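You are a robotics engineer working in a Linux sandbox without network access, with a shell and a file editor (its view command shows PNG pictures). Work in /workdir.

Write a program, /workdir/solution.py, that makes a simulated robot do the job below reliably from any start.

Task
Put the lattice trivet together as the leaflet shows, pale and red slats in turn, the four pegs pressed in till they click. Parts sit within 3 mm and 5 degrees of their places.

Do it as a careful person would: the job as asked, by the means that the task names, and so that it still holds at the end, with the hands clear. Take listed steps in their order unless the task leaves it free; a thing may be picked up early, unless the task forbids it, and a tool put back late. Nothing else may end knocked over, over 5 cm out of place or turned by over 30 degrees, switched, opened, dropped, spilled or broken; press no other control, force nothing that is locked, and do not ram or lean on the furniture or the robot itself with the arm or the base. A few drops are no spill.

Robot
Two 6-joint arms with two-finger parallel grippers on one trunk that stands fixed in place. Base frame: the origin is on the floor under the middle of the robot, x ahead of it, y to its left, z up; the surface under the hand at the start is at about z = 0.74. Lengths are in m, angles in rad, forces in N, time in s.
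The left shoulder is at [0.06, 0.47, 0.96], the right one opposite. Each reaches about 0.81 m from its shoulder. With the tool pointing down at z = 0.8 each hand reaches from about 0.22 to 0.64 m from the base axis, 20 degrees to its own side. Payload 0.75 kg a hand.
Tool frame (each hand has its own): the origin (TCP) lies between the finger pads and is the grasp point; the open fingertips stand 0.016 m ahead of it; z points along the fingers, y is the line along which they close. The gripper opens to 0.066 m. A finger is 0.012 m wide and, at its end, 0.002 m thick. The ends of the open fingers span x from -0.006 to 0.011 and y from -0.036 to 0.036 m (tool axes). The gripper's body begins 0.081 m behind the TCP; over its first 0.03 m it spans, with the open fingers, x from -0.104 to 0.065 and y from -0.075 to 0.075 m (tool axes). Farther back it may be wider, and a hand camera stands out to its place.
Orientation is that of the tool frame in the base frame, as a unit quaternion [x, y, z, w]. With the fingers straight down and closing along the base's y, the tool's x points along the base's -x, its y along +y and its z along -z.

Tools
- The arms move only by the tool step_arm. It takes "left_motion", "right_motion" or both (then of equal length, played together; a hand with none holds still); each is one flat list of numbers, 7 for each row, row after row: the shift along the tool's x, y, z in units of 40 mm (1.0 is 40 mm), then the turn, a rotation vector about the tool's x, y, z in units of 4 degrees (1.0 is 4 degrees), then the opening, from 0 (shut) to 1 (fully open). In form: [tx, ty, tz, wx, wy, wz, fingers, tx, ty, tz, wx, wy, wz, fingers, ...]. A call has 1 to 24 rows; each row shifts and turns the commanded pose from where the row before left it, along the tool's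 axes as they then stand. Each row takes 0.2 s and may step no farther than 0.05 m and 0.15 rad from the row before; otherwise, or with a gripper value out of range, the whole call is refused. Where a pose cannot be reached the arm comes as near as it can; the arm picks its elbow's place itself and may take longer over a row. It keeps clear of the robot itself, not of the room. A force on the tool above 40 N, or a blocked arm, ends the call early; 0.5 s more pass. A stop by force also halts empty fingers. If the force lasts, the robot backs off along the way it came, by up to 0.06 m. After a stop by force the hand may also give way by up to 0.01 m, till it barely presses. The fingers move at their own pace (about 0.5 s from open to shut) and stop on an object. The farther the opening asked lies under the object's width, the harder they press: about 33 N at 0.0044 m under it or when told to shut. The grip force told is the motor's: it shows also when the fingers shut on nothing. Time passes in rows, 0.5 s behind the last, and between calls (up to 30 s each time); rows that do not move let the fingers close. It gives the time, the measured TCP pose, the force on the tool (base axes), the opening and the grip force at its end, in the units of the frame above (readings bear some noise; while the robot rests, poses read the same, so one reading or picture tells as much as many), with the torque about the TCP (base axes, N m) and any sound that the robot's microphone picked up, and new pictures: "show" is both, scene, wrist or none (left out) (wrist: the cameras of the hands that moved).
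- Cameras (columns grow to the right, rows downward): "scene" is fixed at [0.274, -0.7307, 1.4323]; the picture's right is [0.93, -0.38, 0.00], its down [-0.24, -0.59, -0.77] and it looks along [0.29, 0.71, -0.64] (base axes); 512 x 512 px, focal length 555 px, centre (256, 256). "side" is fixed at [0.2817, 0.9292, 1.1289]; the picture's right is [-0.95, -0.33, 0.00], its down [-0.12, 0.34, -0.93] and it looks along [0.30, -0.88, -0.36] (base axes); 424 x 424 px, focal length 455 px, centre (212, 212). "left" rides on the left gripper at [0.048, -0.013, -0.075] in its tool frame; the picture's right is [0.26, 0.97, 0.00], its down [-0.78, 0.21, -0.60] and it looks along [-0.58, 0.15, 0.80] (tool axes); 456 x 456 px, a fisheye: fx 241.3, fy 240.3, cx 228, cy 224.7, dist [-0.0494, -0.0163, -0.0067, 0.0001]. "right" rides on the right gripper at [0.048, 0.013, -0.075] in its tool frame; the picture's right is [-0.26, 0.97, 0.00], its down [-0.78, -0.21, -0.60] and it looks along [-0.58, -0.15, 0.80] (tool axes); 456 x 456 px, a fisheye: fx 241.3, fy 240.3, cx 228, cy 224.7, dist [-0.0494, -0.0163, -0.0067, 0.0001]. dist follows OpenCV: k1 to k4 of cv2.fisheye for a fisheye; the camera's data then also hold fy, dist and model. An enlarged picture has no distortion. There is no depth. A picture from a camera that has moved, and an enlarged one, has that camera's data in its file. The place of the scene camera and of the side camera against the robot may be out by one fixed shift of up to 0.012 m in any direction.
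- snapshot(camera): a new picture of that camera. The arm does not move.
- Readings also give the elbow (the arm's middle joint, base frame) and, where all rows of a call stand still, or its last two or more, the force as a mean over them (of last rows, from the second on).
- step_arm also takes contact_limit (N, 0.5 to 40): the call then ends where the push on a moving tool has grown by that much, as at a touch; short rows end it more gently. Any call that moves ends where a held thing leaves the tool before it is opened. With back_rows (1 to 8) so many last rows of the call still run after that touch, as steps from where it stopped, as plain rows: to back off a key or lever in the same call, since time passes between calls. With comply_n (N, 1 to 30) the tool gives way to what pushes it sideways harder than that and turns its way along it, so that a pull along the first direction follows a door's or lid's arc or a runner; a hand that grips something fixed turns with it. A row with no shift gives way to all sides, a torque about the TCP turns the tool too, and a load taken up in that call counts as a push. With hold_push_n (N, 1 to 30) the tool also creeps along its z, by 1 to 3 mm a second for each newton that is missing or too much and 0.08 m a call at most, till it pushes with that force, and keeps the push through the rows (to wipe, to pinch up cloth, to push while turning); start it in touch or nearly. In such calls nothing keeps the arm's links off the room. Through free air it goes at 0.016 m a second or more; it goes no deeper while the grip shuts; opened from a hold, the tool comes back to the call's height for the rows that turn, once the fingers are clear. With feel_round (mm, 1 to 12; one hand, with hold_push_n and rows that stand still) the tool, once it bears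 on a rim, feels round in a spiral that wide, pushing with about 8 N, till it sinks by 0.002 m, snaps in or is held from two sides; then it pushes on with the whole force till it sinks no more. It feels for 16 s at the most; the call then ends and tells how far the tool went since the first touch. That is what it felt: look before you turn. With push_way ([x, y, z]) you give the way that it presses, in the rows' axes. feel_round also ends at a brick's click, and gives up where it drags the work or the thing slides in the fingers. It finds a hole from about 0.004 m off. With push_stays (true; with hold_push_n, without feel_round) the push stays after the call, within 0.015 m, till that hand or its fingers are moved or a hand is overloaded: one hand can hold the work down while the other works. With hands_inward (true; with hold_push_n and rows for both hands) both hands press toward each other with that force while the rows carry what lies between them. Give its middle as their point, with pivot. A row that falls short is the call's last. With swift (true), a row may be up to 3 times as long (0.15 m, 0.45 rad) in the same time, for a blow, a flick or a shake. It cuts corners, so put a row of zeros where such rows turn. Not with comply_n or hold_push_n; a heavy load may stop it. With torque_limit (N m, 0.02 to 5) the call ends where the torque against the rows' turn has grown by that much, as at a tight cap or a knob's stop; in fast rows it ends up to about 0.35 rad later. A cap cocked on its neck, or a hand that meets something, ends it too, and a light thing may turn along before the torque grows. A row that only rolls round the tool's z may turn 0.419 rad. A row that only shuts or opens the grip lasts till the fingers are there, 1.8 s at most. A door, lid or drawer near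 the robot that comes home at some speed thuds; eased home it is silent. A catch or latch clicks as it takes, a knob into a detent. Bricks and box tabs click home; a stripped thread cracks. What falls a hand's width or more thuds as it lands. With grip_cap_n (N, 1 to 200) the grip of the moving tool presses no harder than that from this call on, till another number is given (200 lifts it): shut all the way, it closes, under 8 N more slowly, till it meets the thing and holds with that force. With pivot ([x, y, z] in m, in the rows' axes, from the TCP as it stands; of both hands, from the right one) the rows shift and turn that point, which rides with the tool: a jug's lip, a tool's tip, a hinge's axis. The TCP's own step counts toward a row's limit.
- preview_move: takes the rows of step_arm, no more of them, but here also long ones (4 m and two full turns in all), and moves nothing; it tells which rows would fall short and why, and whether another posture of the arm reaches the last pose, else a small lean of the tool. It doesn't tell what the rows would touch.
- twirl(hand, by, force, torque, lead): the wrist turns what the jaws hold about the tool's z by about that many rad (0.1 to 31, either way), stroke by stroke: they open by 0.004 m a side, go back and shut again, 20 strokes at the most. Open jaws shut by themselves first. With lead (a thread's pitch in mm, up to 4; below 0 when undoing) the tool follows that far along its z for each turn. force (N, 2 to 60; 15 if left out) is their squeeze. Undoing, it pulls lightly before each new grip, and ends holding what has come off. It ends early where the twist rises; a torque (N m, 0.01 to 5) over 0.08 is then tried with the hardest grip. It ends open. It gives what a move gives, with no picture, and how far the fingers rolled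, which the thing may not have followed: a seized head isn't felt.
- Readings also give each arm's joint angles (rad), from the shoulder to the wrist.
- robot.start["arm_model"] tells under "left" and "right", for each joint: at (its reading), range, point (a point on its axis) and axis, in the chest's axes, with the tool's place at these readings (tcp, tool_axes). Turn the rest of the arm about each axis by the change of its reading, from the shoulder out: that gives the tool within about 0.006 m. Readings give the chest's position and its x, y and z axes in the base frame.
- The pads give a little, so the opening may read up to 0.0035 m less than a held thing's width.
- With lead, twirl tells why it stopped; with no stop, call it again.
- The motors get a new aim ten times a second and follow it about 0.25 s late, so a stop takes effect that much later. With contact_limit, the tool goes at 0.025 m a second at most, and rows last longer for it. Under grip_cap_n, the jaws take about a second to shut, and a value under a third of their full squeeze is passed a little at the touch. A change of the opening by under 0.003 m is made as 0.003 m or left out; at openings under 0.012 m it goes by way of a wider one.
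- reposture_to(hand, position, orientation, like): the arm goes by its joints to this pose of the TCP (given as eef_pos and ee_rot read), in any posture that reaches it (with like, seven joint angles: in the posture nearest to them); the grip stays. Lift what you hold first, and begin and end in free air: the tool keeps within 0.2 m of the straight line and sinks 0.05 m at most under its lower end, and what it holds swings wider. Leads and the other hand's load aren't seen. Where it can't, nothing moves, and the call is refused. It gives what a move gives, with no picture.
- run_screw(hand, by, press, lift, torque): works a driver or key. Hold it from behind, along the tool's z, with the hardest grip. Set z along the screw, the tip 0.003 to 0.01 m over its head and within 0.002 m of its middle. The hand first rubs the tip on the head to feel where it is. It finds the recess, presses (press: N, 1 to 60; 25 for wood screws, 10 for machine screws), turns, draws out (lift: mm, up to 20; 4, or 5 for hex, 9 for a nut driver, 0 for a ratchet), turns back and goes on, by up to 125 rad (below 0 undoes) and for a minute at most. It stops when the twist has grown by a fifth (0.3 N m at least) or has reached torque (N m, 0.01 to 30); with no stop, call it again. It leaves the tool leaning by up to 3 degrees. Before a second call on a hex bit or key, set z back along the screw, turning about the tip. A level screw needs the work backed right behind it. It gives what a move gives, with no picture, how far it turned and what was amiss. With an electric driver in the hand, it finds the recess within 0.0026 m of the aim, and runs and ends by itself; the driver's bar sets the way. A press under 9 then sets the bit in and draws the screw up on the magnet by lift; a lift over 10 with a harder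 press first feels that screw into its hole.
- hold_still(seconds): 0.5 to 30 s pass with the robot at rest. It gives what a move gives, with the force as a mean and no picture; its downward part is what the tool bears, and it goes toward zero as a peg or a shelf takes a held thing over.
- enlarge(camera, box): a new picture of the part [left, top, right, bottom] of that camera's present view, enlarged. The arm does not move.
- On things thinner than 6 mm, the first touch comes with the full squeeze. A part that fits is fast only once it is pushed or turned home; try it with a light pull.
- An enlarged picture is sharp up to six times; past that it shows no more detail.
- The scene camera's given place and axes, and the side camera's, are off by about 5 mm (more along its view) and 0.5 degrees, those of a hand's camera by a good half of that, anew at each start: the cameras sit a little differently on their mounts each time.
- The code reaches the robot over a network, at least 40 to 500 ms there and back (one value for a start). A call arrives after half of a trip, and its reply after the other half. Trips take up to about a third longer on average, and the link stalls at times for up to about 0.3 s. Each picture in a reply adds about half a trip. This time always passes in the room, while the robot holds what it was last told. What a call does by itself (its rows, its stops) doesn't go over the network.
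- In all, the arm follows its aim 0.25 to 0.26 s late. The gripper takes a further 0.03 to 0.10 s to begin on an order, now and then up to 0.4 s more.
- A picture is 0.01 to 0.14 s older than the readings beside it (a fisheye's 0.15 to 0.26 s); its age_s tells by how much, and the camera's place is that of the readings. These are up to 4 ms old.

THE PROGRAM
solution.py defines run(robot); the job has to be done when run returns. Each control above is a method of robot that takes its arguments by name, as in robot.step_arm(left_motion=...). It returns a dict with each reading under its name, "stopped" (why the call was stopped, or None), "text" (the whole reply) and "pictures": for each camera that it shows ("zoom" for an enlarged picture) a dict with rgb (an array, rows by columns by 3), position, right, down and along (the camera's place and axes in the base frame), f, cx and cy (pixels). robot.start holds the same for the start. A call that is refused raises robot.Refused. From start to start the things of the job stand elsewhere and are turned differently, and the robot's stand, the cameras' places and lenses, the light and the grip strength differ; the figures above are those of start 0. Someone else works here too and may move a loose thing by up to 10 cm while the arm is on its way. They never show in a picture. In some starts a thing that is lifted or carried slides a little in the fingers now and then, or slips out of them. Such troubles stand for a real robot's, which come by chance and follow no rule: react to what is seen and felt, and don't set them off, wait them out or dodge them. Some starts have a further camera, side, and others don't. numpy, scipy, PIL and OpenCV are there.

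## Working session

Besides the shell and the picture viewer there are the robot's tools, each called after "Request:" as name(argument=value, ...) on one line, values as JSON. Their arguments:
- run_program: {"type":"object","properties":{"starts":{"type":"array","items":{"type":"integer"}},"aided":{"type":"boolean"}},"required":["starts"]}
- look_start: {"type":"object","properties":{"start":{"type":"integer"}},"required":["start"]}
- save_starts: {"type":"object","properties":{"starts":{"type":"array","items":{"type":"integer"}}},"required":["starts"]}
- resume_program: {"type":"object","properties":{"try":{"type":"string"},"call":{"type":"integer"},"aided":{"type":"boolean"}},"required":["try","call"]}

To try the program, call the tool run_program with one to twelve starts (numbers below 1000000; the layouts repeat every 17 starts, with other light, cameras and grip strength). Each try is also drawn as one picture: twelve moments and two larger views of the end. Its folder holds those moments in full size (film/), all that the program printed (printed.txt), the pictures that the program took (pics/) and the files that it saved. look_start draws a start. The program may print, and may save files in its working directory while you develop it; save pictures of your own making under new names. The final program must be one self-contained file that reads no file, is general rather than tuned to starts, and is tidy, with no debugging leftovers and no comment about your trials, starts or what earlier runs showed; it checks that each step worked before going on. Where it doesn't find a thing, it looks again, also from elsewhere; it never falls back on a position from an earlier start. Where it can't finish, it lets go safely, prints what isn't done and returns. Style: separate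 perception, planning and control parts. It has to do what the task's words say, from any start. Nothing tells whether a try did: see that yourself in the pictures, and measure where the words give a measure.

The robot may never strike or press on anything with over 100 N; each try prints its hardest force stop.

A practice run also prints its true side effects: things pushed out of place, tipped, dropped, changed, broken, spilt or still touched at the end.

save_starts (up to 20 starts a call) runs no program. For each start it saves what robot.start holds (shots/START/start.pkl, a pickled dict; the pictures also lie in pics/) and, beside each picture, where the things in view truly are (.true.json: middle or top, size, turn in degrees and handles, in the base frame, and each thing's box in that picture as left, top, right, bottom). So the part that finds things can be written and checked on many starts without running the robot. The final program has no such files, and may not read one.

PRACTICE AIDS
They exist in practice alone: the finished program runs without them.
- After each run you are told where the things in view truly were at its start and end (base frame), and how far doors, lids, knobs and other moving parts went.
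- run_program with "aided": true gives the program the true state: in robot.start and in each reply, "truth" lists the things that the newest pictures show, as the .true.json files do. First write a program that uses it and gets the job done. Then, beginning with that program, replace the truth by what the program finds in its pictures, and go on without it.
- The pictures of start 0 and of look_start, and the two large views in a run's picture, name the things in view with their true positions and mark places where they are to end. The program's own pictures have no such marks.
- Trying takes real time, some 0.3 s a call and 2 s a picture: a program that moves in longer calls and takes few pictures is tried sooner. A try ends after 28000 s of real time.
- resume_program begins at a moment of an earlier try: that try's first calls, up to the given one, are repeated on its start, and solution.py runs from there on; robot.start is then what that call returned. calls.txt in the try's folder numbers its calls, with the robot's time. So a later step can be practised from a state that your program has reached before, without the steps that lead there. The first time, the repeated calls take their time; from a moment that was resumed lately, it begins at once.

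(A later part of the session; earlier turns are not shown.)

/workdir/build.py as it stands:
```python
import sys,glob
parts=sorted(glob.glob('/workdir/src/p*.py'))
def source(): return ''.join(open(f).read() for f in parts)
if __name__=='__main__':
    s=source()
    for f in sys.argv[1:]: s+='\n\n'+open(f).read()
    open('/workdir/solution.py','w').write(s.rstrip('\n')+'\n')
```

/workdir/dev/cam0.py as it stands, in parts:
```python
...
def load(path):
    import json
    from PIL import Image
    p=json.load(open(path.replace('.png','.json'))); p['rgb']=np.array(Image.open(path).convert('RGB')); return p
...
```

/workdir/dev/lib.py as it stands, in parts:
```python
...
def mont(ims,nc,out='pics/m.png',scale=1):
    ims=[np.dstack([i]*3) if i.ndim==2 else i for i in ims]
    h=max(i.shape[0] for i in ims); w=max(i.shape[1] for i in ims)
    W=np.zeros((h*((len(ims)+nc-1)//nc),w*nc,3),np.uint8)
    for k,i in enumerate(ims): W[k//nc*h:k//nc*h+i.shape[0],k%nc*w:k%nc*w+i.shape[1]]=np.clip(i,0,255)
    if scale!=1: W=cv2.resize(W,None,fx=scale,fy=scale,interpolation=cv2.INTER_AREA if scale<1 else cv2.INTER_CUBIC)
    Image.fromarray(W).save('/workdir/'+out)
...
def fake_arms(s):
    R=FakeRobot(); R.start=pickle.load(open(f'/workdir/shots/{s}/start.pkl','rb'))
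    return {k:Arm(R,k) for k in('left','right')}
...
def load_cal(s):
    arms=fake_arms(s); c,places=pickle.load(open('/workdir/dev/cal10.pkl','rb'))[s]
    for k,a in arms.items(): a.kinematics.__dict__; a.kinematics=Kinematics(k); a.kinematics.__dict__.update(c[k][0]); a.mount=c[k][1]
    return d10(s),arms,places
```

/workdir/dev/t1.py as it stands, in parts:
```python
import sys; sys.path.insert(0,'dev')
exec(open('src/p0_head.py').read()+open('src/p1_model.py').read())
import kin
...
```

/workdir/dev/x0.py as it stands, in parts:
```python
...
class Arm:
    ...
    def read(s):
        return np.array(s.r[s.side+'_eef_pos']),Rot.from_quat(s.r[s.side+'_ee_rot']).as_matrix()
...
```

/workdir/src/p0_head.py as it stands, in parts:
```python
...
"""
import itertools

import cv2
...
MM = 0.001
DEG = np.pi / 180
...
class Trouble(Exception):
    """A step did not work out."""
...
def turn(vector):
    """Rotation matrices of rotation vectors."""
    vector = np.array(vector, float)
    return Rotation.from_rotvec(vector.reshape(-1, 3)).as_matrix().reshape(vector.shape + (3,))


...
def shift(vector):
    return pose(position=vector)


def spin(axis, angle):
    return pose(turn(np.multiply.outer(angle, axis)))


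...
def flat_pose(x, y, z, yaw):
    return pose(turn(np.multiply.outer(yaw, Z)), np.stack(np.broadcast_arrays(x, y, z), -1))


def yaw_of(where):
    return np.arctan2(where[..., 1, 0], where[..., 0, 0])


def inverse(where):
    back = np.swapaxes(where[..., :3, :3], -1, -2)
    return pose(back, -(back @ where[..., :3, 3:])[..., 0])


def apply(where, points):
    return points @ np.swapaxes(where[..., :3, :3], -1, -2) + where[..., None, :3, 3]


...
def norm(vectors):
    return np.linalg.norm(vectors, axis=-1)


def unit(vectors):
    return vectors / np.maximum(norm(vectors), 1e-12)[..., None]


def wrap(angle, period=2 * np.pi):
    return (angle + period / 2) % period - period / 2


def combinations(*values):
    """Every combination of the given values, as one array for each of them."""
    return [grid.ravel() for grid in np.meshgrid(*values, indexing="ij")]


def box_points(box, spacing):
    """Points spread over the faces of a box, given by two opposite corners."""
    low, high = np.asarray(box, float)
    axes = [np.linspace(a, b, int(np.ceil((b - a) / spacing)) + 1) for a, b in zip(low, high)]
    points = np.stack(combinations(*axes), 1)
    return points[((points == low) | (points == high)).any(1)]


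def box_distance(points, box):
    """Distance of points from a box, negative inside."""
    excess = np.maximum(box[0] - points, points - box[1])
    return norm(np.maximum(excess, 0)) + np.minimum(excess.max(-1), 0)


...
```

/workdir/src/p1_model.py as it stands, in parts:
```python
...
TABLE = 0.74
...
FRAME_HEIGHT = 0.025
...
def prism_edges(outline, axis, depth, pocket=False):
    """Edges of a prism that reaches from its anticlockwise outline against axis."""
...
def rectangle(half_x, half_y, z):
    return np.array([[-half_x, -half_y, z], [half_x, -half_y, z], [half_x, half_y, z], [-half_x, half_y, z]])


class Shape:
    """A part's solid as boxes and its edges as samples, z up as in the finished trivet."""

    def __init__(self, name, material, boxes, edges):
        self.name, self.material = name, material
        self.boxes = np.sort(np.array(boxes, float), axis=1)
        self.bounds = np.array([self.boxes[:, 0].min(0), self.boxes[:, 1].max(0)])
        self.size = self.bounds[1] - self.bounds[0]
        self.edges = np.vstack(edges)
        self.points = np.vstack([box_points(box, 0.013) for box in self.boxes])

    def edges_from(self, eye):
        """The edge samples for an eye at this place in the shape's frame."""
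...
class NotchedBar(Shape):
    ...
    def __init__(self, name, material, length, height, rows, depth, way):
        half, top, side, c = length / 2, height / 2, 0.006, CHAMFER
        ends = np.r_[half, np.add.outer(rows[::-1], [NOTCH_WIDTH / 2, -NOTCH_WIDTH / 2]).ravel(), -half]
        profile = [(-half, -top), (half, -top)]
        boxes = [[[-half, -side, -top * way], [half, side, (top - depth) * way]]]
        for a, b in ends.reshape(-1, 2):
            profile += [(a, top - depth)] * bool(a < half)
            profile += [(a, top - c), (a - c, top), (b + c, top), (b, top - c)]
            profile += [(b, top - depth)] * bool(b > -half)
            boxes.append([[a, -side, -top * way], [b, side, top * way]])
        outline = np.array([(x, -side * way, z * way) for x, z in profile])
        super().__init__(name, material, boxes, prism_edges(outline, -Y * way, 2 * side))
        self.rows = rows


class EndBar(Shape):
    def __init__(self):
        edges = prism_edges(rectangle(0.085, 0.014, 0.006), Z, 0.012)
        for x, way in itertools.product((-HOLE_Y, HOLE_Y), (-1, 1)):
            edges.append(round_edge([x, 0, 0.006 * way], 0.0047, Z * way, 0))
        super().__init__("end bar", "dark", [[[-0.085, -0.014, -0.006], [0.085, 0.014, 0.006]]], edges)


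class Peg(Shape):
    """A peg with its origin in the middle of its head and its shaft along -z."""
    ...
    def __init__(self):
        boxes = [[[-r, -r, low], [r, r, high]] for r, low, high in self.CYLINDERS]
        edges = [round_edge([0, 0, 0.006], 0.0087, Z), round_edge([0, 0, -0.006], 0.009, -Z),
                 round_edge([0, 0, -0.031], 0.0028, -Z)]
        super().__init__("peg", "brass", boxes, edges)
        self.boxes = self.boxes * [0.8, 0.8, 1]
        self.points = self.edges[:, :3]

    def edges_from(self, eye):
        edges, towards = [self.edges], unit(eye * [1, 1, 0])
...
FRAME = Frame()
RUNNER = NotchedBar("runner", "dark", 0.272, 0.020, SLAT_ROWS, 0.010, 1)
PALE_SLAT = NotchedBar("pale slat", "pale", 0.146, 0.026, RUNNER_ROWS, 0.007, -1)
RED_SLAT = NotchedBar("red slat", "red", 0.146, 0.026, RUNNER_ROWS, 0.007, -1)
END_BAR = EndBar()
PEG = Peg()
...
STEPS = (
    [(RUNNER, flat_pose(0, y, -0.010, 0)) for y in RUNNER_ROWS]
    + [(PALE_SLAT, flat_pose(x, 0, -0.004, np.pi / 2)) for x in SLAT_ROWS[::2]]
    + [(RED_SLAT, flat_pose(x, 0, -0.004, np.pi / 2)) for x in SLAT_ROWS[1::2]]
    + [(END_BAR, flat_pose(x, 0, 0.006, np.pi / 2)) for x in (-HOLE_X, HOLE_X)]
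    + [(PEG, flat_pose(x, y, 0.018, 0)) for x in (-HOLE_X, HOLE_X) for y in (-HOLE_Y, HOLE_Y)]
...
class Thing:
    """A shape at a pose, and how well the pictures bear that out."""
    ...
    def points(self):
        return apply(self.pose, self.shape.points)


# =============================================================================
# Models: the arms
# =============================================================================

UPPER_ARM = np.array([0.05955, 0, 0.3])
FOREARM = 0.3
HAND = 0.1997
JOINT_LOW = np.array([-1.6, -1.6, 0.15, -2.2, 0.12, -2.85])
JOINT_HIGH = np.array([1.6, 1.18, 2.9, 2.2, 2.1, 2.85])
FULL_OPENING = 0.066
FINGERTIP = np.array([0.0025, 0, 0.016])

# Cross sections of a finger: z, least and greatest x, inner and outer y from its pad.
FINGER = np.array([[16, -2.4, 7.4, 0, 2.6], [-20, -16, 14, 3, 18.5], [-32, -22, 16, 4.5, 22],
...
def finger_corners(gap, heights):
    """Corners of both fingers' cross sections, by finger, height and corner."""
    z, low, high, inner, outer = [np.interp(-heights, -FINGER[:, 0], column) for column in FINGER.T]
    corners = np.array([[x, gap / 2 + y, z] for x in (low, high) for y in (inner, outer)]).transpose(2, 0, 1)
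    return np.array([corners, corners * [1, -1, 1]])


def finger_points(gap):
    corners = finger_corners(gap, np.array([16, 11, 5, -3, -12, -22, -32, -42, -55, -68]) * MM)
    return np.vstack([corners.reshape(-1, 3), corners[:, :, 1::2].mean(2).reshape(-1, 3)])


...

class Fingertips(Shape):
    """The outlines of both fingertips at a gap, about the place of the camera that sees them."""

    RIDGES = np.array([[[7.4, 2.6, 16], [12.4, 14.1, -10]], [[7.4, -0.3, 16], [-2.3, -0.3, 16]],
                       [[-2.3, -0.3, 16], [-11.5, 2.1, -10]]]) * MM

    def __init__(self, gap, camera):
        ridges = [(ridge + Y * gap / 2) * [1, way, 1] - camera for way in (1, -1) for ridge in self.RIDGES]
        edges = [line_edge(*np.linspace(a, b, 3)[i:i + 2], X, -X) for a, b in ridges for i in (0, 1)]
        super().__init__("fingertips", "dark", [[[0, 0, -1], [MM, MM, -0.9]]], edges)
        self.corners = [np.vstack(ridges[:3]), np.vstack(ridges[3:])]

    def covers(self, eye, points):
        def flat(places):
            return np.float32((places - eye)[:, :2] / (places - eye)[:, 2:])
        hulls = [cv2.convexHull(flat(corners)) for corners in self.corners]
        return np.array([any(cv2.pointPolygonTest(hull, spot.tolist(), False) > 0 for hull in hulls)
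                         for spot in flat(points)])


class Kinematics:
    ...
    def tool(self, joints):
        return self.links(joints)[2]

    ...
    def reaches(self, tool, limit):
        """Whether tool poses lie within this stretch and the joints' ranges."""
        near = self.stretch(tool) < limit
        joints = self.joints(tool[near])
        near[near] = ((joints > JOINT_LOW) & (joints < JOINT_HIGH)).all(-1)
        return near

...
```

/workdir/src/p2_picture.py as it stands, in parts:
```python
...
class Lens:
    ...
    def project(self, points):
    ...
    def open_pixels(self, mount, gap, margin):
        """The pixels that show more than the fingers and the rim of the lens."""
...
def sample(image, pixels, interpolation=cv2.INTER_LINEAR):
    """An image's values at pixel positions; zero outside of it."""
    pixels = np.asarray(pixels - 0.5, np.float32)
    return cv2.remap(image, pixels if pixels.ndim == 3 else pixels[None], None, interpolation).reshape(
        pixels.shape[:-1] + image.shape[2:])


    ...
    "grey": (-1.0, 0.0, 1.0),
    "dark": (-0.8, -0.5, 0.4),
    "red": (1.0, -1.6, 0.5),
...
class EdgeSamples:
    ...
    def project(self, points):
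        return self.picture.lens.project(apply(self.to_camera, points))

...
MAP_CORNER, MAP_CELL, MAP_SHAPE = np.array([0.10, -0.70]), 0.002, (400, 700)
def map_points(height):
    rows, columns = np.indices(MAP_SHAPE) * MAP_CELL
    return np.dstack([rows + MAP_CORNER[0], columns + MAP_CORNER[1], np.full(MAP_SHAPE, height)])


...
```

View /workdir/pics/m.png

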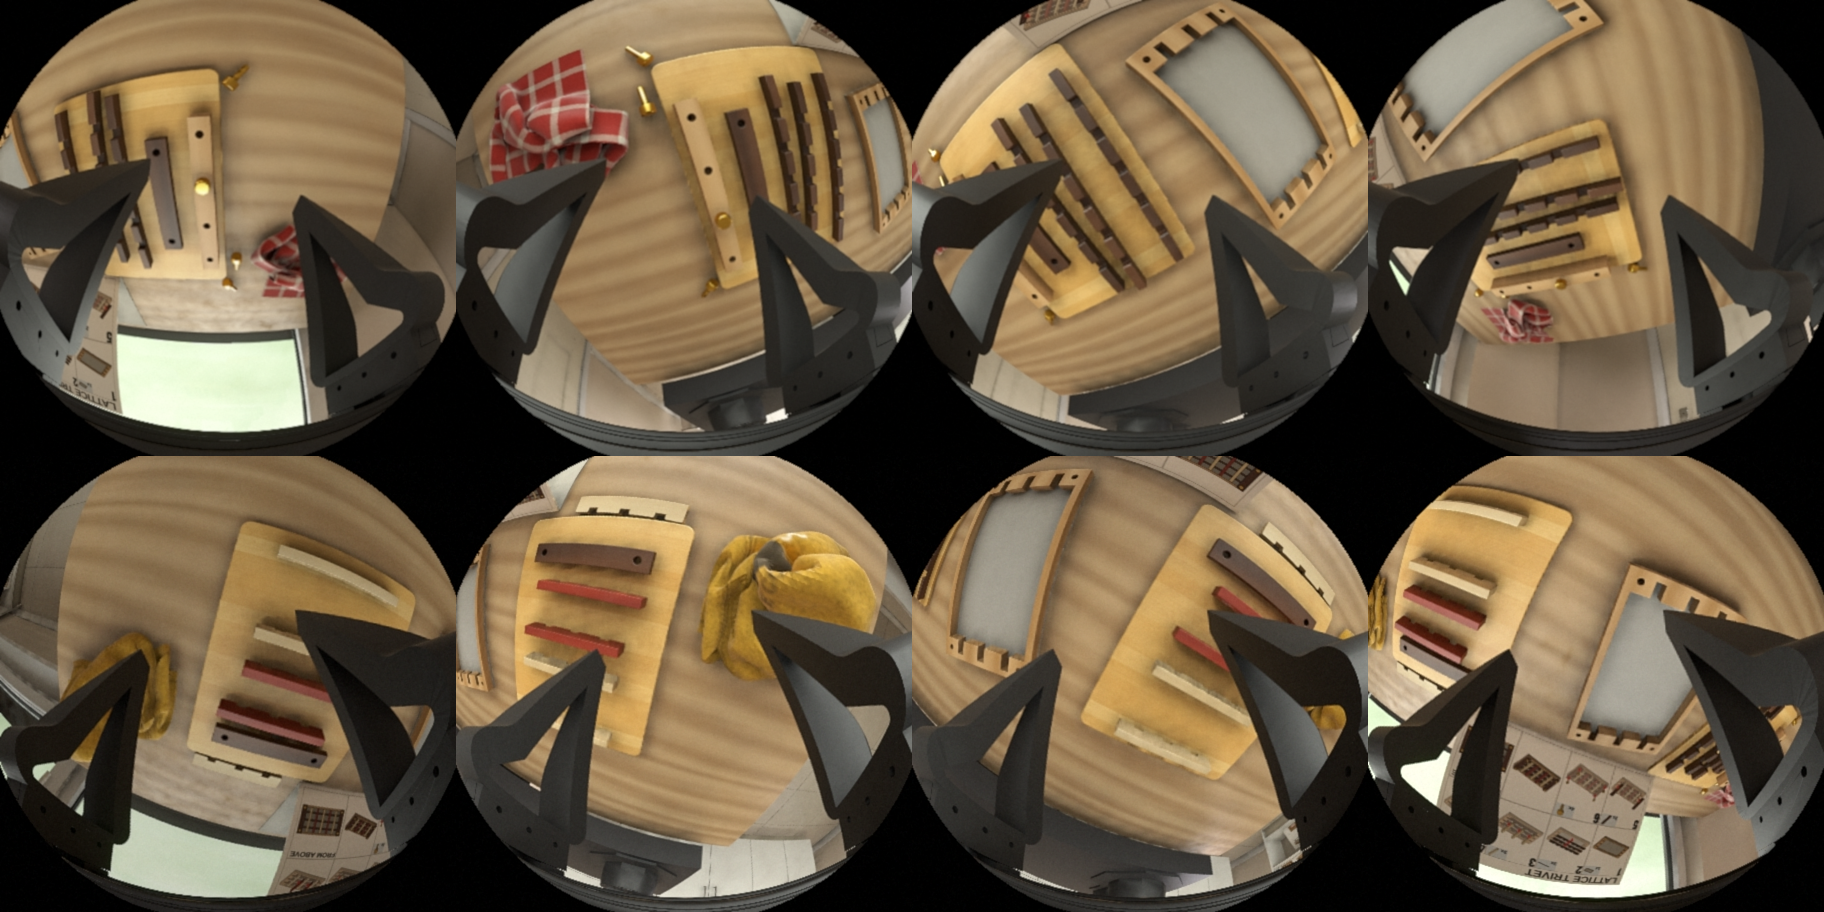

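```bash
cd /workdir; python3 - <<'E'
import re
s=open('src/p1_model.py').read()
old=s[s.index("def finger_points(gap):"):s.index("class Fingertips(Shape):")]
new='''class Hand(Shape):
    """The gripper at a gap, in the tool frame, with the room that its points should keep."""

    BODY = np.array([[[-22, -75, -100], [22, 75, -70]], [[-35, -30, -200], [35, 30, -90]],
                     [[38, -24, -86], [61, 24, -66]], [[-108, -23, -136], [-66, 23, -95]]]) * MM

    def __init__(self, gap):
        corners = finger_corners(gap, np.array([16, 12, 8, 3, -3, -11, -20, -32, -42, -55, -70]) * MM)
        slices = np.concatenate([corners[:, :-1], corners[:, 1:]], 2).reshape(-1, 8, 3)
        super().__init__("hand", "dark", np.vstack([np.stack([slices.min(1), slices.max(1)], 1), self.BODY]))
        middles = (corners[:, :, :2] + corners[:, :, 2:]) / 2
        self.points = np.vstack([corners.reshape(-1, 3), middles.reshape(-1, 3)]
                                + [box_points(box, 0.03) for box in self.BODY])
        self.margins = 0.04 * norm(self.points * [1, 0.5, 1] - FINGERTIP)


'''
s=s.replace(old,new)
s=s.replace("    def __init__(self, name, material, boxes, edges):\n","    def __init__(self, name, material, boxes, edges=(np.zeros((0, 14)),)):\n")
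s=s.replace('''        self.points = np.vstack([box_points(box, 0.013) for box in self.boxes])

    def edges_from''','''        self.symmetries = spin(Z, np.array([0, np.pi]))

    @functools.cached_property
    def points(self):
        return np.vstack([box_points(box, 0.013) for box in self.boxes])

    def edges_from''')
s=s.replace("        self.rows = rows\n","        self.teeth = ends.reshape(-1, 2).mean(1)\n")
s=s.replace('''[0.085, 0.014, 0.006]]], edges)
''','''[0.085, 0.014, 0.006]]], edges)
        self.symmetries = np.vstack([self.symmetries, self.symmetries @ spin(X, np.pi)])
        self.teeth = np.linspace(-0.072, 0.072, 7)
''')
s=s.replace('''        self.points = self.edges[:, :3]
''','''        self.points = self.edges[:, :3]
        self.symmetries = spin(Z, np.arange(24) * 15 * DEG)
''')
s=s.replace("FINGERTIP = np.array([0.0025, 0, 0.016])\n","FINGERTIP = np.array([0.0025, 0, 0.016])\nFINGERTIP_HALF_WIDTH = 0.005\n")
open('src/p1_model.py','w').write(s)
s=open('src/p0_head.py').read()
s=s.replace("import itertools\n","import functools\nimport itertools\n")
open('src/p0_head.py','w').write(s)
s=open('src/p2_picture.py').read()
s=s.replace('"dark": (-0.8, -0.5, 0.4)','"dark": (0.8, -1.9, 0.75)')
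open('src/p2_picture.py','w').write(s)
E
cat > src/p4_plan.py <<'E'
# =============================================================================
# Planning: clearance, routes and views
# =============================================================================

EASY_STRETCH, FULL_STRETCH = 0.555, 0.594
DOWN = spin(Y, np.pi)


@functools.lru_cache(None)
def hand_at(millimetres):
    return Hand(millimetres * MM)


def hand_for(gap):
    return hand_at(round(gap / MM))


def clearance(points, things, margins=0.0, enough=0.02, floor=TABLE):
    """How far each set of points stays from the table and the things, up to enough."""
    flat = points.reshape(-1, 3)
    gaps = flat[:, 2] - floor
    extents = [thing.extent + np.array([[-1], [1]]) * (enough + np.max(margins)) for thing in things]
    low = np.flatnonzero(flat[:, 2] < max((extent[1, 2] for extent in extents), default=0))
    x, y, z = np.ascontiguousarray(flat[low].T)
    for thing, ((x0, y0, _), (x1, y1, z1)) in zip(things, extents):
        near = low[(z < z1) & (x > x0) & (x < x1) & (y > y0) & (y < y1)]
        local = apply(inverse(thing.pose), flat[near])
        for box in thing.shape.boxes if len(near) else ():
            gaps[near] = np.minimum(gaps[near], box_distance(local, box))
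    return np.minimum((gaps.reshape(points.shape[:-1]) - margins).min(-1), enough)


def hand_clearance(tools, gap, things, **options):
    hand = hand_for(gap)
    return clearance(apply(tools, hand.points), things, hand.margins, **options)


def strain(arm, tools):
    """How hard it is for the arm to take up tool poses; infinite where it can't."""
    costs = np.full(tools.shape[:-2], np.inf)
    able = arm.kinematics.reaches(tools, FULL_STRETCH)
    joints = arm.kinematics.joints(tools[able])
    room = np.minimum(joints - JOINT_LOW, JOINT_HIGH - joints).min(-1)
    stretch = (arm.kinematics.stretch(tools[able]) - EASY_STRETCH) / (FULL_STRETCH - EASY_STRETCH)
    costs[able] = 2 * np.maximum(stretch, 0) ** 2 + 4 * np.maximum(0.25 - room, 0) + 0.1 * np.abs(joints[:, 3])
    return costs


def plan_route(arm, goal, things):
    """Joint postures that lead to a goal with the hand and its load clear of the things."""
    start, best = arm.joints, (-np.inf, None)
    for lift in (0, 0.1, 0.2, 0.35, 0.5):
        raised = np.array([0, -lift, 0, 0, 0, 0])
        path = np.array([start, start + raised, goal + raised, goal])
        tools = arm.kinematics.tool(np.vstack([np.linspace(a, b, n) for a, b, n in zip(path, path[1:], (5, 40, 5))]))
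        room = hand_clearance(tools, arm.gap, things)
        if arm.load:
            room = np.minimum(room, clearance(apply(tools @ arm.load.pose, arm.load.shape.points), things))
        spare = (room - min(0.018, room[0] - MM, room[-1] - MM)).min()
        best = max(best, (spare, path[1:] if lift else path[-1:]), key=lambda option: option[0])
        if spare >= 0:
            break
    if best[0] < -0.01:
        raise Trouble("no free way for the arm")
    return best[1]


def plan_view(arm, points, things, distance, side=Z):
    """Joints from which the hand camera sees the points, as nearly as it can from one side."""
    centre = points.mean(0)
    yaw, lean, heading, aim = combinations(np.arange(18) * 20, (0, 15, 30, 45), np.arange(8) * 45, (5, 20, 35))
    turns = spin(Z, heading * DEG) @ spin(Y, lean * DEG) @ spin(Z, yaw * DEG) @ DOWN
    tools = shift(centre) @ turns @ shift(-arm.mount[:3, 3] - distance * turn(np.outer(-aim * DEG, Y)) @ Z)
    costs = strain(arm, tools)
    tools, costs = tools[costs < 2], costs[costs < 2]
    cameras, joints = tools @ arm.mount, arm.kinematics.joints(tools)
    free = arm.lens.open_pixels(arm.mount, FULL_OPENING, 6).astype(np.uint8)
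    if len(tools):
        hidden = 1 - sample(free, arm.lens.project(apply(inverse(cameras), points)), cv2.INTER_NEAREST).mean(1)
        askew = np.arccos(np.clip(unit(cameras[:, :3, 3] - centre) @ side, -1, 1))
        costs = 0.3 * costs + 4 * hidden + askew + 0.03 * np.abs(joints - arm.joints).sum(1)
    for batch in np.array_split(np.argsort(costs), 10):
        clear = batch[hand_clearance(tools[batch], FULL_OPENING, things) >= 0.02]
        if len(clear):
            return joints[clear[0]]
    return None


def rest_posture(arm):
    sign = arm.kinematics.sign
    return arm.kinematics.joints(flat_pose(0.34, -sign * 0.54, 1.0, -sign * 0.25) @ DOWN)


# =============================================================================
# Planning: grasps
# =============================================================================

class Grasps:
    """Tool poses in a shape's frame, the widths between the pads, and how poor each grasp is."""

    def __init__(self, poses, widths, costs):
        self.poses, self.widths, self.costs = poses, np.broadcast_to(widths, costs.shape), costs


def pinch(lean, behind):
    """The tool pointing down at a lean, with the origin this far behind its fingertips."""
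    return spin(Y, lean) @ DOWN @ shift(np.multiply.outer(behind, Z) - FINGERTIP)


def pinch_top(offset, top, depth, lean):
    """The tool leaning along x, with its lowest corner this deep under the top."""
    height = top - depth + 0.006 * np.cos(lean) + FINGERTIP_HALF_WIDTH * np.abs(np.sin(lean))
    return flat_pose(offset, 0, height, 0) @ pinch(lean, 0.006)


@functools.lru_cache(None)
def grasps_of(shape):
    if shape is PEG:
        lean, behind, on_shaft = combinations(np.arange(-180, 180, 6) * DEG, np.array([3, 5, 7]) * MM, (0, 1))
        poses = flat_pose(0, 0, -0.020 * on_shaft, 0) @ pinch(lean, behind)
        sound = (on_shaft == 0) | (np.abs(lean) > 55 * DEG)
        costs = 150 * (0.007 - behind) + 0.3 * on_shaft
        return Grasps(poses[sound], np.where(on_shaft, 0.008, 0.018)[sound], costs[sound])
    face, lean, offset = combinations(np.arange(2 if shape is END_BAR else 4), np.arange(-48, 49, 6) * DEG, shape.teeth)
    height, width = shape.size[2 - face % 2], shape.size[1 + face % 2]
    poses = spin(X, face * np.pi / 2) @ pinch_top(offset, height / 2, np.minimum(height - 0.0025, 0.013), lean)
    return Grasps(poses, width, 1.2 * lean ** 2 + 5 * (offset / shape.size[0]) ** 2)


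def grasp_costs(arm, tools, widths, things, play):
    """The cost of tool poses at which the fingers stand this far open on each side."""
    costs = np.where(tools[..., 2, 2] < -0.45, strain(arm, tools), np.inf)
    for width in np.unique(widths):
        able = np.isfinite(costs) & (widths == width)
        room = hand_clearance(tools[able], width + 2 * play, things, enough=0.005)
        costs[able] += np.where(room > 0.001, 100 * (0.005 - room), np.inf)
    return costs
E
python3 - <<'E'
s=open('/workdir/src/p1_model.py').read()
s=s.replace('''        return apply(self.pose, self.shape.points)

''','''        return apply(self.pose, self.shape.points)

    @property
    def extent(self):
        """Opposite corners of the level box around it."""
        corners = apply(self.pose, np.stack(combinations(*self.shape.bounds.T), 1))
        return np.array([corners.min(0), corners.max(0)])

''')
open('/workdir/src/p1_model.py','w').write(s)
E
cd dev; cat > t2.py <<'E'
from lib import *
D,arms,places=load_cal(0)
F=flat_pose(.40,0,.765,-45*DEG); things=[Thing(FRAME,F)]
for sh,pl in STEPS:
    G=grasps_of(sh); out=[]; t=time.time()
    for a in arms.values():
        tools=(F@shift([0,0,.006*(sh is PEG)])@pl@sh.symmetries)[:,None]@G.poses
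        c=grasp_costs(a,tools,G.widths,things,.002)+G.costs
        i=np.unravel_index(np.argmin(c),c.shape)
        out.append(f'{a.side} n={np.isfinite(c).sum()} c={c[i]:.2f} lean={np.arccos(-tools[i][2,2])/DEG:.0f} st={a.kinematics.stretch(tools[i]):.3f}')
    print(sh.name,pl[:2,3]*1000,out,round(time.time()-t,2))
    things.append(Thing(sh,F@pl))
E
python3 t2.py
```

```text
runner [  0. -45.] ['left n=58 c=0.05 lean=6 st=0.549', 'right n=116 c=0.03 lean=0 st=0.540'] 0.02
runner [0. 0.] ['left n=45 c=0.05 lean=6 st=0.539', 'right n=81 c=0.99 lean=12 st=0.573'] 0.02
runner [ 0. 45.] ['left n=30 c=0.05 lean=6 st=0.533', 'right n=0 c=inf lean=48 st=0.635'] 0.01
pale slat [-86.   0.] ['left n=132 c=0.12 lean=0 st=0.499', 'right n=63 c=0.18 lean=12 st=0.541'] 0.03
pale slat [0. 0.] ['left n=90 c=0.89 lean=12 st=0.571', 'right n=48 c=0.13 lean=6 st=0.541'] 0.02
pale slat [86.  0.] ['left n=0 c=inf lean=48 st=0.685', 'right n=28 c=0.13 lean=6 st=0.533'] 0.01
red slat [-43.   0.] ['left n=123 c=0.12 lean=0 st=0.541', 'right n=57 c=0.13 lean=6 st=0.550'] 0.04
red slat [43.  0.] ['left n=0 c=inf lean=48 st=0.644', 'right n=32 c=0.13 lean=6 st=0.535'] 0.01
end bar [-130.    0.] ['left n=236 c=0.29 lean=0 st=0.451', 'right n=103 c=0.44 lean=12 st=0.556'] 0.03
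end bar [130.   0.] ['left n=0 c=inf lean=48 st=0.772', 'right n=56 c=0.33 lean=6 st=0.557'] 0.01
peg [-130.  -68.] ['left n=1126 c=0.03 lean=0 st=0.469', 'right n=892 c=0.04 lean=0 st=0.555'] 0.06
peg [-130.   68.] ['left n=1182 c=0.03 lean=0 st=0.441', 'right n=128 c=0.25 lean=42 st=0.542'] 0.04
peg [130. -68.] ['left n=43 c=0.84 lean=54 st=0.560', 'right n=1054 c=0.04 lean=0 st=0.511'] 0.04
peg [130.  68.] ['left n=86 c=0.57 lean=48 st=0.551', 'right n=266 c=0.19 lean=30 st=0.542'] 0.03
```

```bash
cd /workdir; cat >> src/p4_plan.py <<'E'


# =============================================================================
# Planning: dragging the frame into both arms' reach
# =============================================================================
# Places on the table are complex numbers here, headings complex numbers of length one.

STROKE_STEP, STROKE_COST = 0.012, 0.6
FRICTION_RADIUS = 0.13
WALL_GRIPS = np.array([complex(x, y) for x in np.linspace(-0.1, 0.1, 7) for y in (-0.080, 0.080)])


def as_complex(points):
    return points[..., 0] + 1j * points[..., 1]


def lean_strain(arm, spots, axes, leans):
    """A quick guess of the cost to work at spots with the hand leaning along axes."""
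    home = as_complex(arm.kinematics.shoulder) - spots
    along = np.abs(home if axes is None else (home * axes.conj()).real)
    costs = []
    for lean in np.array(leans) * DEG:
        back, drop = HAND * np.sin(lean), HAND * (1 - np.cos(lean))
        stretch = np.sqrt(np.abs(home) ** 2 - 2 * back * along + back ** 2 + drop ** 2)
        over = np.maximum(stretch - EASY_STRETCH, 0) / (FULL_STRETCH - EASY_STRETCH)
        costs.append(2 * over * np.minimum(over, 1) + 1.2 * lean ** 2)
    return np.min(costs, 0)


def awkwardness(arms, spots, headings, steps):
    """How hard these steps are with the frame at these spots and headings."""
    total = 0
    for shape, place in steps:
        axes, leans = (None, (0, 25, 42)) if shape is PEG else (headings * as_complex(place[:3, 0]), (6, 20, 34))
        costs = [lean_strain(arm, spots + headings * as_complex(place[:3, 3]), axes, leans) for arm in arms]
        by_hand = {"runner": (0, 1.5), "end bar": (0, 0), "peg": (0, 0)}.get(shape.name, (1.5, 0))
        total = total + np.minimum(costs[0] + by_hand[0], costs[1] + by_hand[1])
    return total


def room_map(table, things):
    """How far each cell of the map lies from the things and the table's edge."""
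    free = table.astype(np.uint8)
    for thing in things:
        cells = (thing.points[:, 1::-1] - MAP_CORNER[::-1]) / MAP_CELL
        cv2.fillConvexPoly(free, cv2.convexHull(np.round(cells).astype(np.int32)), 0)
    return cv2.distanceTransform(free, cv2.DIST_L2, 5) * MAP_CELL


def room_at(room, spots):
    cells = (spots - complex(*MAP_CORNER)) / MAP_CELL + (0.5 + 0.5j)
    return room[np.clip(cells.real.astype(int), 0, MAP_SHAPE[0] - 1), np.clip(cells.imag.astype(int), 0, MAP_SHAPE[1] - 1)]


def strokes_from(arms, spot, heading, room):
    """Every straight pull at the frame's wall that is free: its grip, its way and its effort."""
    outline = np.unique(as_complex(box_points(FRAME.bounds, 0.02)))
    outline = outline[(np.abs(outline.real) > 0.144) | (np.abs(outline.imag) > 0.084)]
    least = min(0.008, room_at(room, spot + heading * outline).min())
    grips, pulls = combinations(WALL_GRIPS, STROKE_STEP * np.exp(1j * np.arange(24) * 15 * DEG))
    headings = np.full((len(grips), 1), heading)
    for _ in range(16):
        swing = ((headings[:, -1] * grips).conj() * pulls).imag / (FRICTION_RADIUS ** 2 + np.abs(grips) ** 2)
        headings = np.c_[headings, headings[:, -1] * np.exp(1j * swing)]
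    hands = (spot + heading * grips)[:, None] + np.outer(pulls, np.arange(17))
    spots = hands - headings * grips[:, None]
    efforts = np.min([np.maximum.accumulate(lean_strain(arm, hands, headings, (0, 15, 30)), 1) for arm in arms], 0)
    gaps = room_at(room, spots[..., None] + headings[..., None] * outline).min(-1)
    free = np.logical_and.accumulate((gaps >= least) & (efforts < 1.6), 1)
    stroke, length = np.nonzero(free[:, 2:])
    length += 2
    efforts = 0.3 * efforts[stroke, length] + 40 * np.maximum(0.02 - gaps[stroke, length], 0) ** 1.2
    ways = [(grips[i], spots[i, :n + 1], headings[i, :n + 1]) for i, n in zip(stroke, length)]
    return ways, spots[stroke, length], headings[stroke, length], efforts


def plan_drags(arms, place, steps, room):
    """Series of up to three strokes with what they cost, best first; one is to leave the frame be."""
    spot, heading = as_complex(place[:3, 3]), as_complex(place[:3, 0])
    plans = [(awkwardness(arms, np.array([spot]), np.array([heading]), steps)[0], [])]
    beam = [(0, [], spot, heading)]
    for _ in range(3):
        grown = {}
        for spent, strokes, spot, heading in beam:
            ways, spots, headings, efforts = strokes_from(arms, spot, heading, room)
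            costs = spent + STROKE_COST + efforts + awkwardness(arms, spots, headings, steps)
            for i in np.argsort(costs)[:400]:
                cell = (np.round(spots[i] / 0.02), round(np.angle(headings[i] ** 2) / (16 * DEG)))
                if costs[i] < grown.get(cell, [np.inf])[0]:
                    grown[cell] = (costs[i], spent + STROKE_COST + efforts[i], strokes + [ways[i]], spots[i], headings[i])
        best = sorted(grown.values(), key=lambda entry: entry[0])[:24]
        plans += [(entry[0], entry[2]) for entry in best]
        beam = [entry[1:] for entry in best]
    return sorted(plans, key=lambda plan: plan[0])


def stroke_places(stroke):
    _, spots, headings = stroke
    return flat_pose(spots.real, spots.imag, TABLE + FRAME_HEIGHT, np.angle(headings))


def plan_stroke(arms, stroke, scene):
    """The arm and its tool poses for a stroke, or None."""
    places, grip = stroke_places(stroke), stroke[0]
    flips, leans = combinations((0, np.pi), np.arange(-36, 37, 6) * DEG)
    grasps = flat_pose(grip.real, grip.imag, 0, flips) @ pinch_top(0, 0, 0.015, leans)
    tools = places @ grasps[:, None]
    options = []
    for arm in arms:
        costs = grasp_costs(arm, tools, 0.010, scene.things(without=scene.frame, fitted=False), 0.003).max(1)
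        costs += grasp_costs(arm, tools[:, 0], 0.010, scene.things(), 0.003) + leans ** 2
        costs[np.ptp(arm.kinematics.joints(tools), axis=1).max(1) > 2.5] = np.inf
        options.append((costs.min(), arm, tools[np.argmin(costs)]))
    cost, arm, tools = min(options, key=lambda option: option[0])
    return (arm, tools) if np.isfinite(cost) else None
E
python3 - <<'E'
s=open('/workdir/src/p1_model.py').read()
s=s.replace('''        return np.array([corners.min(0), corners.max(0)])

''','''        return np.array([corners.min(0), corners.max(0)])


def block(name, where, size):
    """A plain box that stands on the plane of where."""
    x, y, z = size
    shape = Shape(name, "wood", [[[-x / 2, -y / 2, 0], [x / 2, y / 2, z]]], prism_edges(rectangle(x / 2, y / 2, z), Z, z))
    return Thing(shape, where)


class Scene:
    """What is known of the table; the fitted parts are kept by step, in the frame's frame."""

    def __init__(self):
        self.table = self.frame = None
        self.fixtures, self.loose, self.fitted = [], [], {}

    def things(self, without=None, fitted=True):
        things = self.fixtures + self.loose + [self.frame] * bool(self.frame)
        things += [Thing(part.shape, self.frame.pose @ part.pose) for part in self.fitted.values() if fitted]
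        return [thing for thing in things if thing is not without]

''')
open('/workdir/src/p1_model.py','w').write(s)
E
cd dev; cat > truth.py <<'E'
SH={'long dark runner':RUNNER,'pale slat':PALE_SLAT,'red slat':RED_SLAT,'end bar':END_BAR,'brass peg':PEG}
def truth_scene(truth):
    sc=Scene(); xs=map_points(0)
    for t in truth:
        n=t['name']; c=np.array(t['centre']) if 'centre' in t else None
        if n=='trivet frame': sc.frame=Thing(FRAME,flat_pose(*c[:2],.765,t['yaw']*DEG))
        elif 'board' in n:
            w=flat_pose(*c[:2],.74,t['yaw']*DEG+np.pi/2); sc.fixtures.append(block('board',w,(.33,.24,.01)))
            if 'runner' in n: sc.fixtures.append(block('holder',w@shift([-.005,.098,.01]),(.2,.03,.028))); bx=c[0]; mid=c[1]-.297
            else: bx=c[0]; mid=c[1]+.297
        elif n in SH:
            sh=SH[n]; yaw=t['yaw']*DEG+(np.pi/2 if n=='end bar' else 0); w=flat_pose(*c,yaw)
            if sh is PEG: w=w@spin(Y,t['tilt']*DEG)@shift([0,0,.0125])
            elif t['tilt']>60: w=w@spin(X,t['tilt']*DEG)
            sc.loose.append(Thing(sh,w))
    names=[t['name'] for t in truth]
    if 'runner board' not in names:
        w=flat_pose(bx,mid+.297,.74,0); sc.fixtures+=[block('board',w,(.33,.24,.01)),block('holder',w@shift([-.005,.098,.01]),(.2,.03,.028))]
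    if 'slat board' not in names: sc.fixtures.append(block('board',flat_pose(bx,mid-.297,.74,0),(.33,.24,.01)))
    sc.fixtures+=[block('leaflet',flat_pose(bx+.265,mid,.74,0),(.193,.42,.265)),block('cloth',flat_pose(.695,.567,.74,0),(.17,.175,.035)),block('cloth',flat_pose(.675,-.545,.74,0),(.17,.17,.07))]
    sc.table=(xs[...,0]>bx-.33)&(np.abs(xs[...,1])<.62)
    return sc
E
cat >> lib.py <<'E'
exec(open('/workdir/dev/truth.py').read())
import json
def shot_truth(s):
    th={}
    for f in glob.glob(f'/workdir/shots/{s}/pics/*.true.json'):
        for t in json.load(open(f))['things']: th[(t['name'],tuple(t['centre']))]=t
    return list(th.values())
def top_view(sc,extra=(),scale=1):
    im=np.dstack([sc.table*60]*3).astype(np.uint8).copy()
    col={'dark':(150,90,60),'pale':(255,255,200),'red':(255,0,0),'brass':(255,220,0),'grey':(100,200,255),'wood':(120,120,120)}
    for t in sc.things()+list(extra):
        c=(t.points[:,1::-1]-MAP_CORNER[::-1])/MAP_CELL
        cv2.polylines(im,[cv2.convexHull(np.round(c).astype(np.int32))],True,col[t.shape.material])
    return im[::-1,::-1][30:370,70:630].copy()
E
cat > t3.py <<'E'
from lib import *
ims=[]
for s in range(17):
    arms=list(fake_arms(s).values()); sc=truth_scene(shot_truth(s)); t=time.time()
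    out=[]
    for things in (sc.fixtures+sc.loose,sc.fixtures):
        plans=plan_drags(arms,sc.frame.pose,STEPS,room_map(sc.table,things)); c,st=plans[0]
        e=stroke_places(st[-1])[-1] if st else sc.frame.pose
        out.append(f"c={c:.1f} n={len(st)} end=({e[0,3]:.3f},{e[1,3]:.3f},{wrap(yaw_of(e),np.pi)/DEG:.0f}) awk={awkwardness(arms,as_complex(e[None,:3,3]),as_complex(e[None,:3,0]),STEPS)[0]:.1f}")
        if things is not sc.fixtures:
            ims.append(top_view(sc,[Thing(FRAME,stroke_places(k)[-1]) for k in st])); r=plan_stroke(arms,st[0],sc) if st else None
    print(s,out,r and r[0].side,round(time.time()-t,1))
mont(ims,4,scale=.8)
E
python3 t3.py
```

```text
0 ['c=2.2 n=1 end=(0.392,0.007,-15) awk=1.5', 'c=2.2 n=1 end=(0.392,0.007,-15) awk=1.5'] right 1.4
1 ['c=2.0 n=2 end=(0.380,0.007,-41) awk=0.5', 'c=2.0 n=2 end=(0.380,0.007,-41) awk=0.5'] right 1.7
2 ['c=2.2 n=1 end=(0.366,-0.001,-4) awk=1.5', 'c=2.2 n=1 end=(0.366,-0.001,-4) awk=1.5'] right 1.6
3 ['c=2.3 n=1 end=(0.388,0.017,-18) awk=1.5', 'c=2.0 n=2 end=(0.387,-0.010,-39) awk=0.5'] right 1.6
4 ['c=1.4 n=1 end=(0.390,0.007,-54) awk=0.7', 'c=1.4 n=1 end=(0.390,0.007,-54) awk=0.7'] right 1.4
5 ['c=1.4 n=1 end=(0.396,-0.041,-48) awk=0.8', 'c=1.4 n=1 end=(0.396,-0.041,-48) awk=0.8'] right 1.4
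6 ['c=2.3 n=1 end=(0.395,-0.001,-11) awk=1.7', 'c=2.3 n=1 end=(0.395,-0.001,-11) awk=1.7'] right 1.6
7 ['c=4.3 n=2 end=(0.374,-0.063,-1) awk=2.9', 'c=2.1 n=1 end=(0.396,-0.049,-25) awk=1.3'] right 1.5
8 ['c=2.3 n=2 end=(0.354,0.023,-72) awk=0.8', 'c=2.3 n=2 end=(0.354,0.023,-72) awk=0.8'] left 1.4
9 ['c=3.0 n=1 end=(0.445,-0.002,-37) awk=2.0', 'c=3.0 n=1 end=(0.445,-0.002,-37) awk=2.0'] right 1.4
10 ['c=1.9 n=1 end=(0.379,-0.016,-15) awk=1.2', 'c=1.9 n=1 end=(0.379,-0.016,-15) awk=1.2'] right 1.6
11 ['c=2.1 n=1 end=(0.408,-0.007,-28) awk=1.5', 'c=2.1 n=1 end=(0.408,-0.007,-28) awk=1.5'] right 1.5
12 ['c=1.1 n=1 end=(0.326,-0.064,-89) awk=0.4', 'c=1.1 n=1 end=(0.326,-0.064,-89) awk=0.4'] right 1.4
13 ['c=1.7 n=1 end=(0.406,0.007,-47) awk=1.1', 'c=1.7 n=1 end=(0.406,0.007,-47) awk=1.1'] right 1.4
14 ['c=1.9 n=1 end=(0.400,-0.015,-33) awk=1.2', 'c=1.9 n=1 end=(0.400,-0.015,-33) awk=1.2'] right 1.5
15 ['c=2.7 n=2 end=(0.403,-0.010,-71) awk=1.2', 'c=2.7 n=2 end=(0.403,-0.010,-71) awk=1.2'] right 1.4
16 ['c=2.2 n=1 end=(0.406,-0.003,-24) awk=1.6', 'c=2.1 n=2 end=(0.385,0.012,-51) awk=0.7'] right 1.4
```

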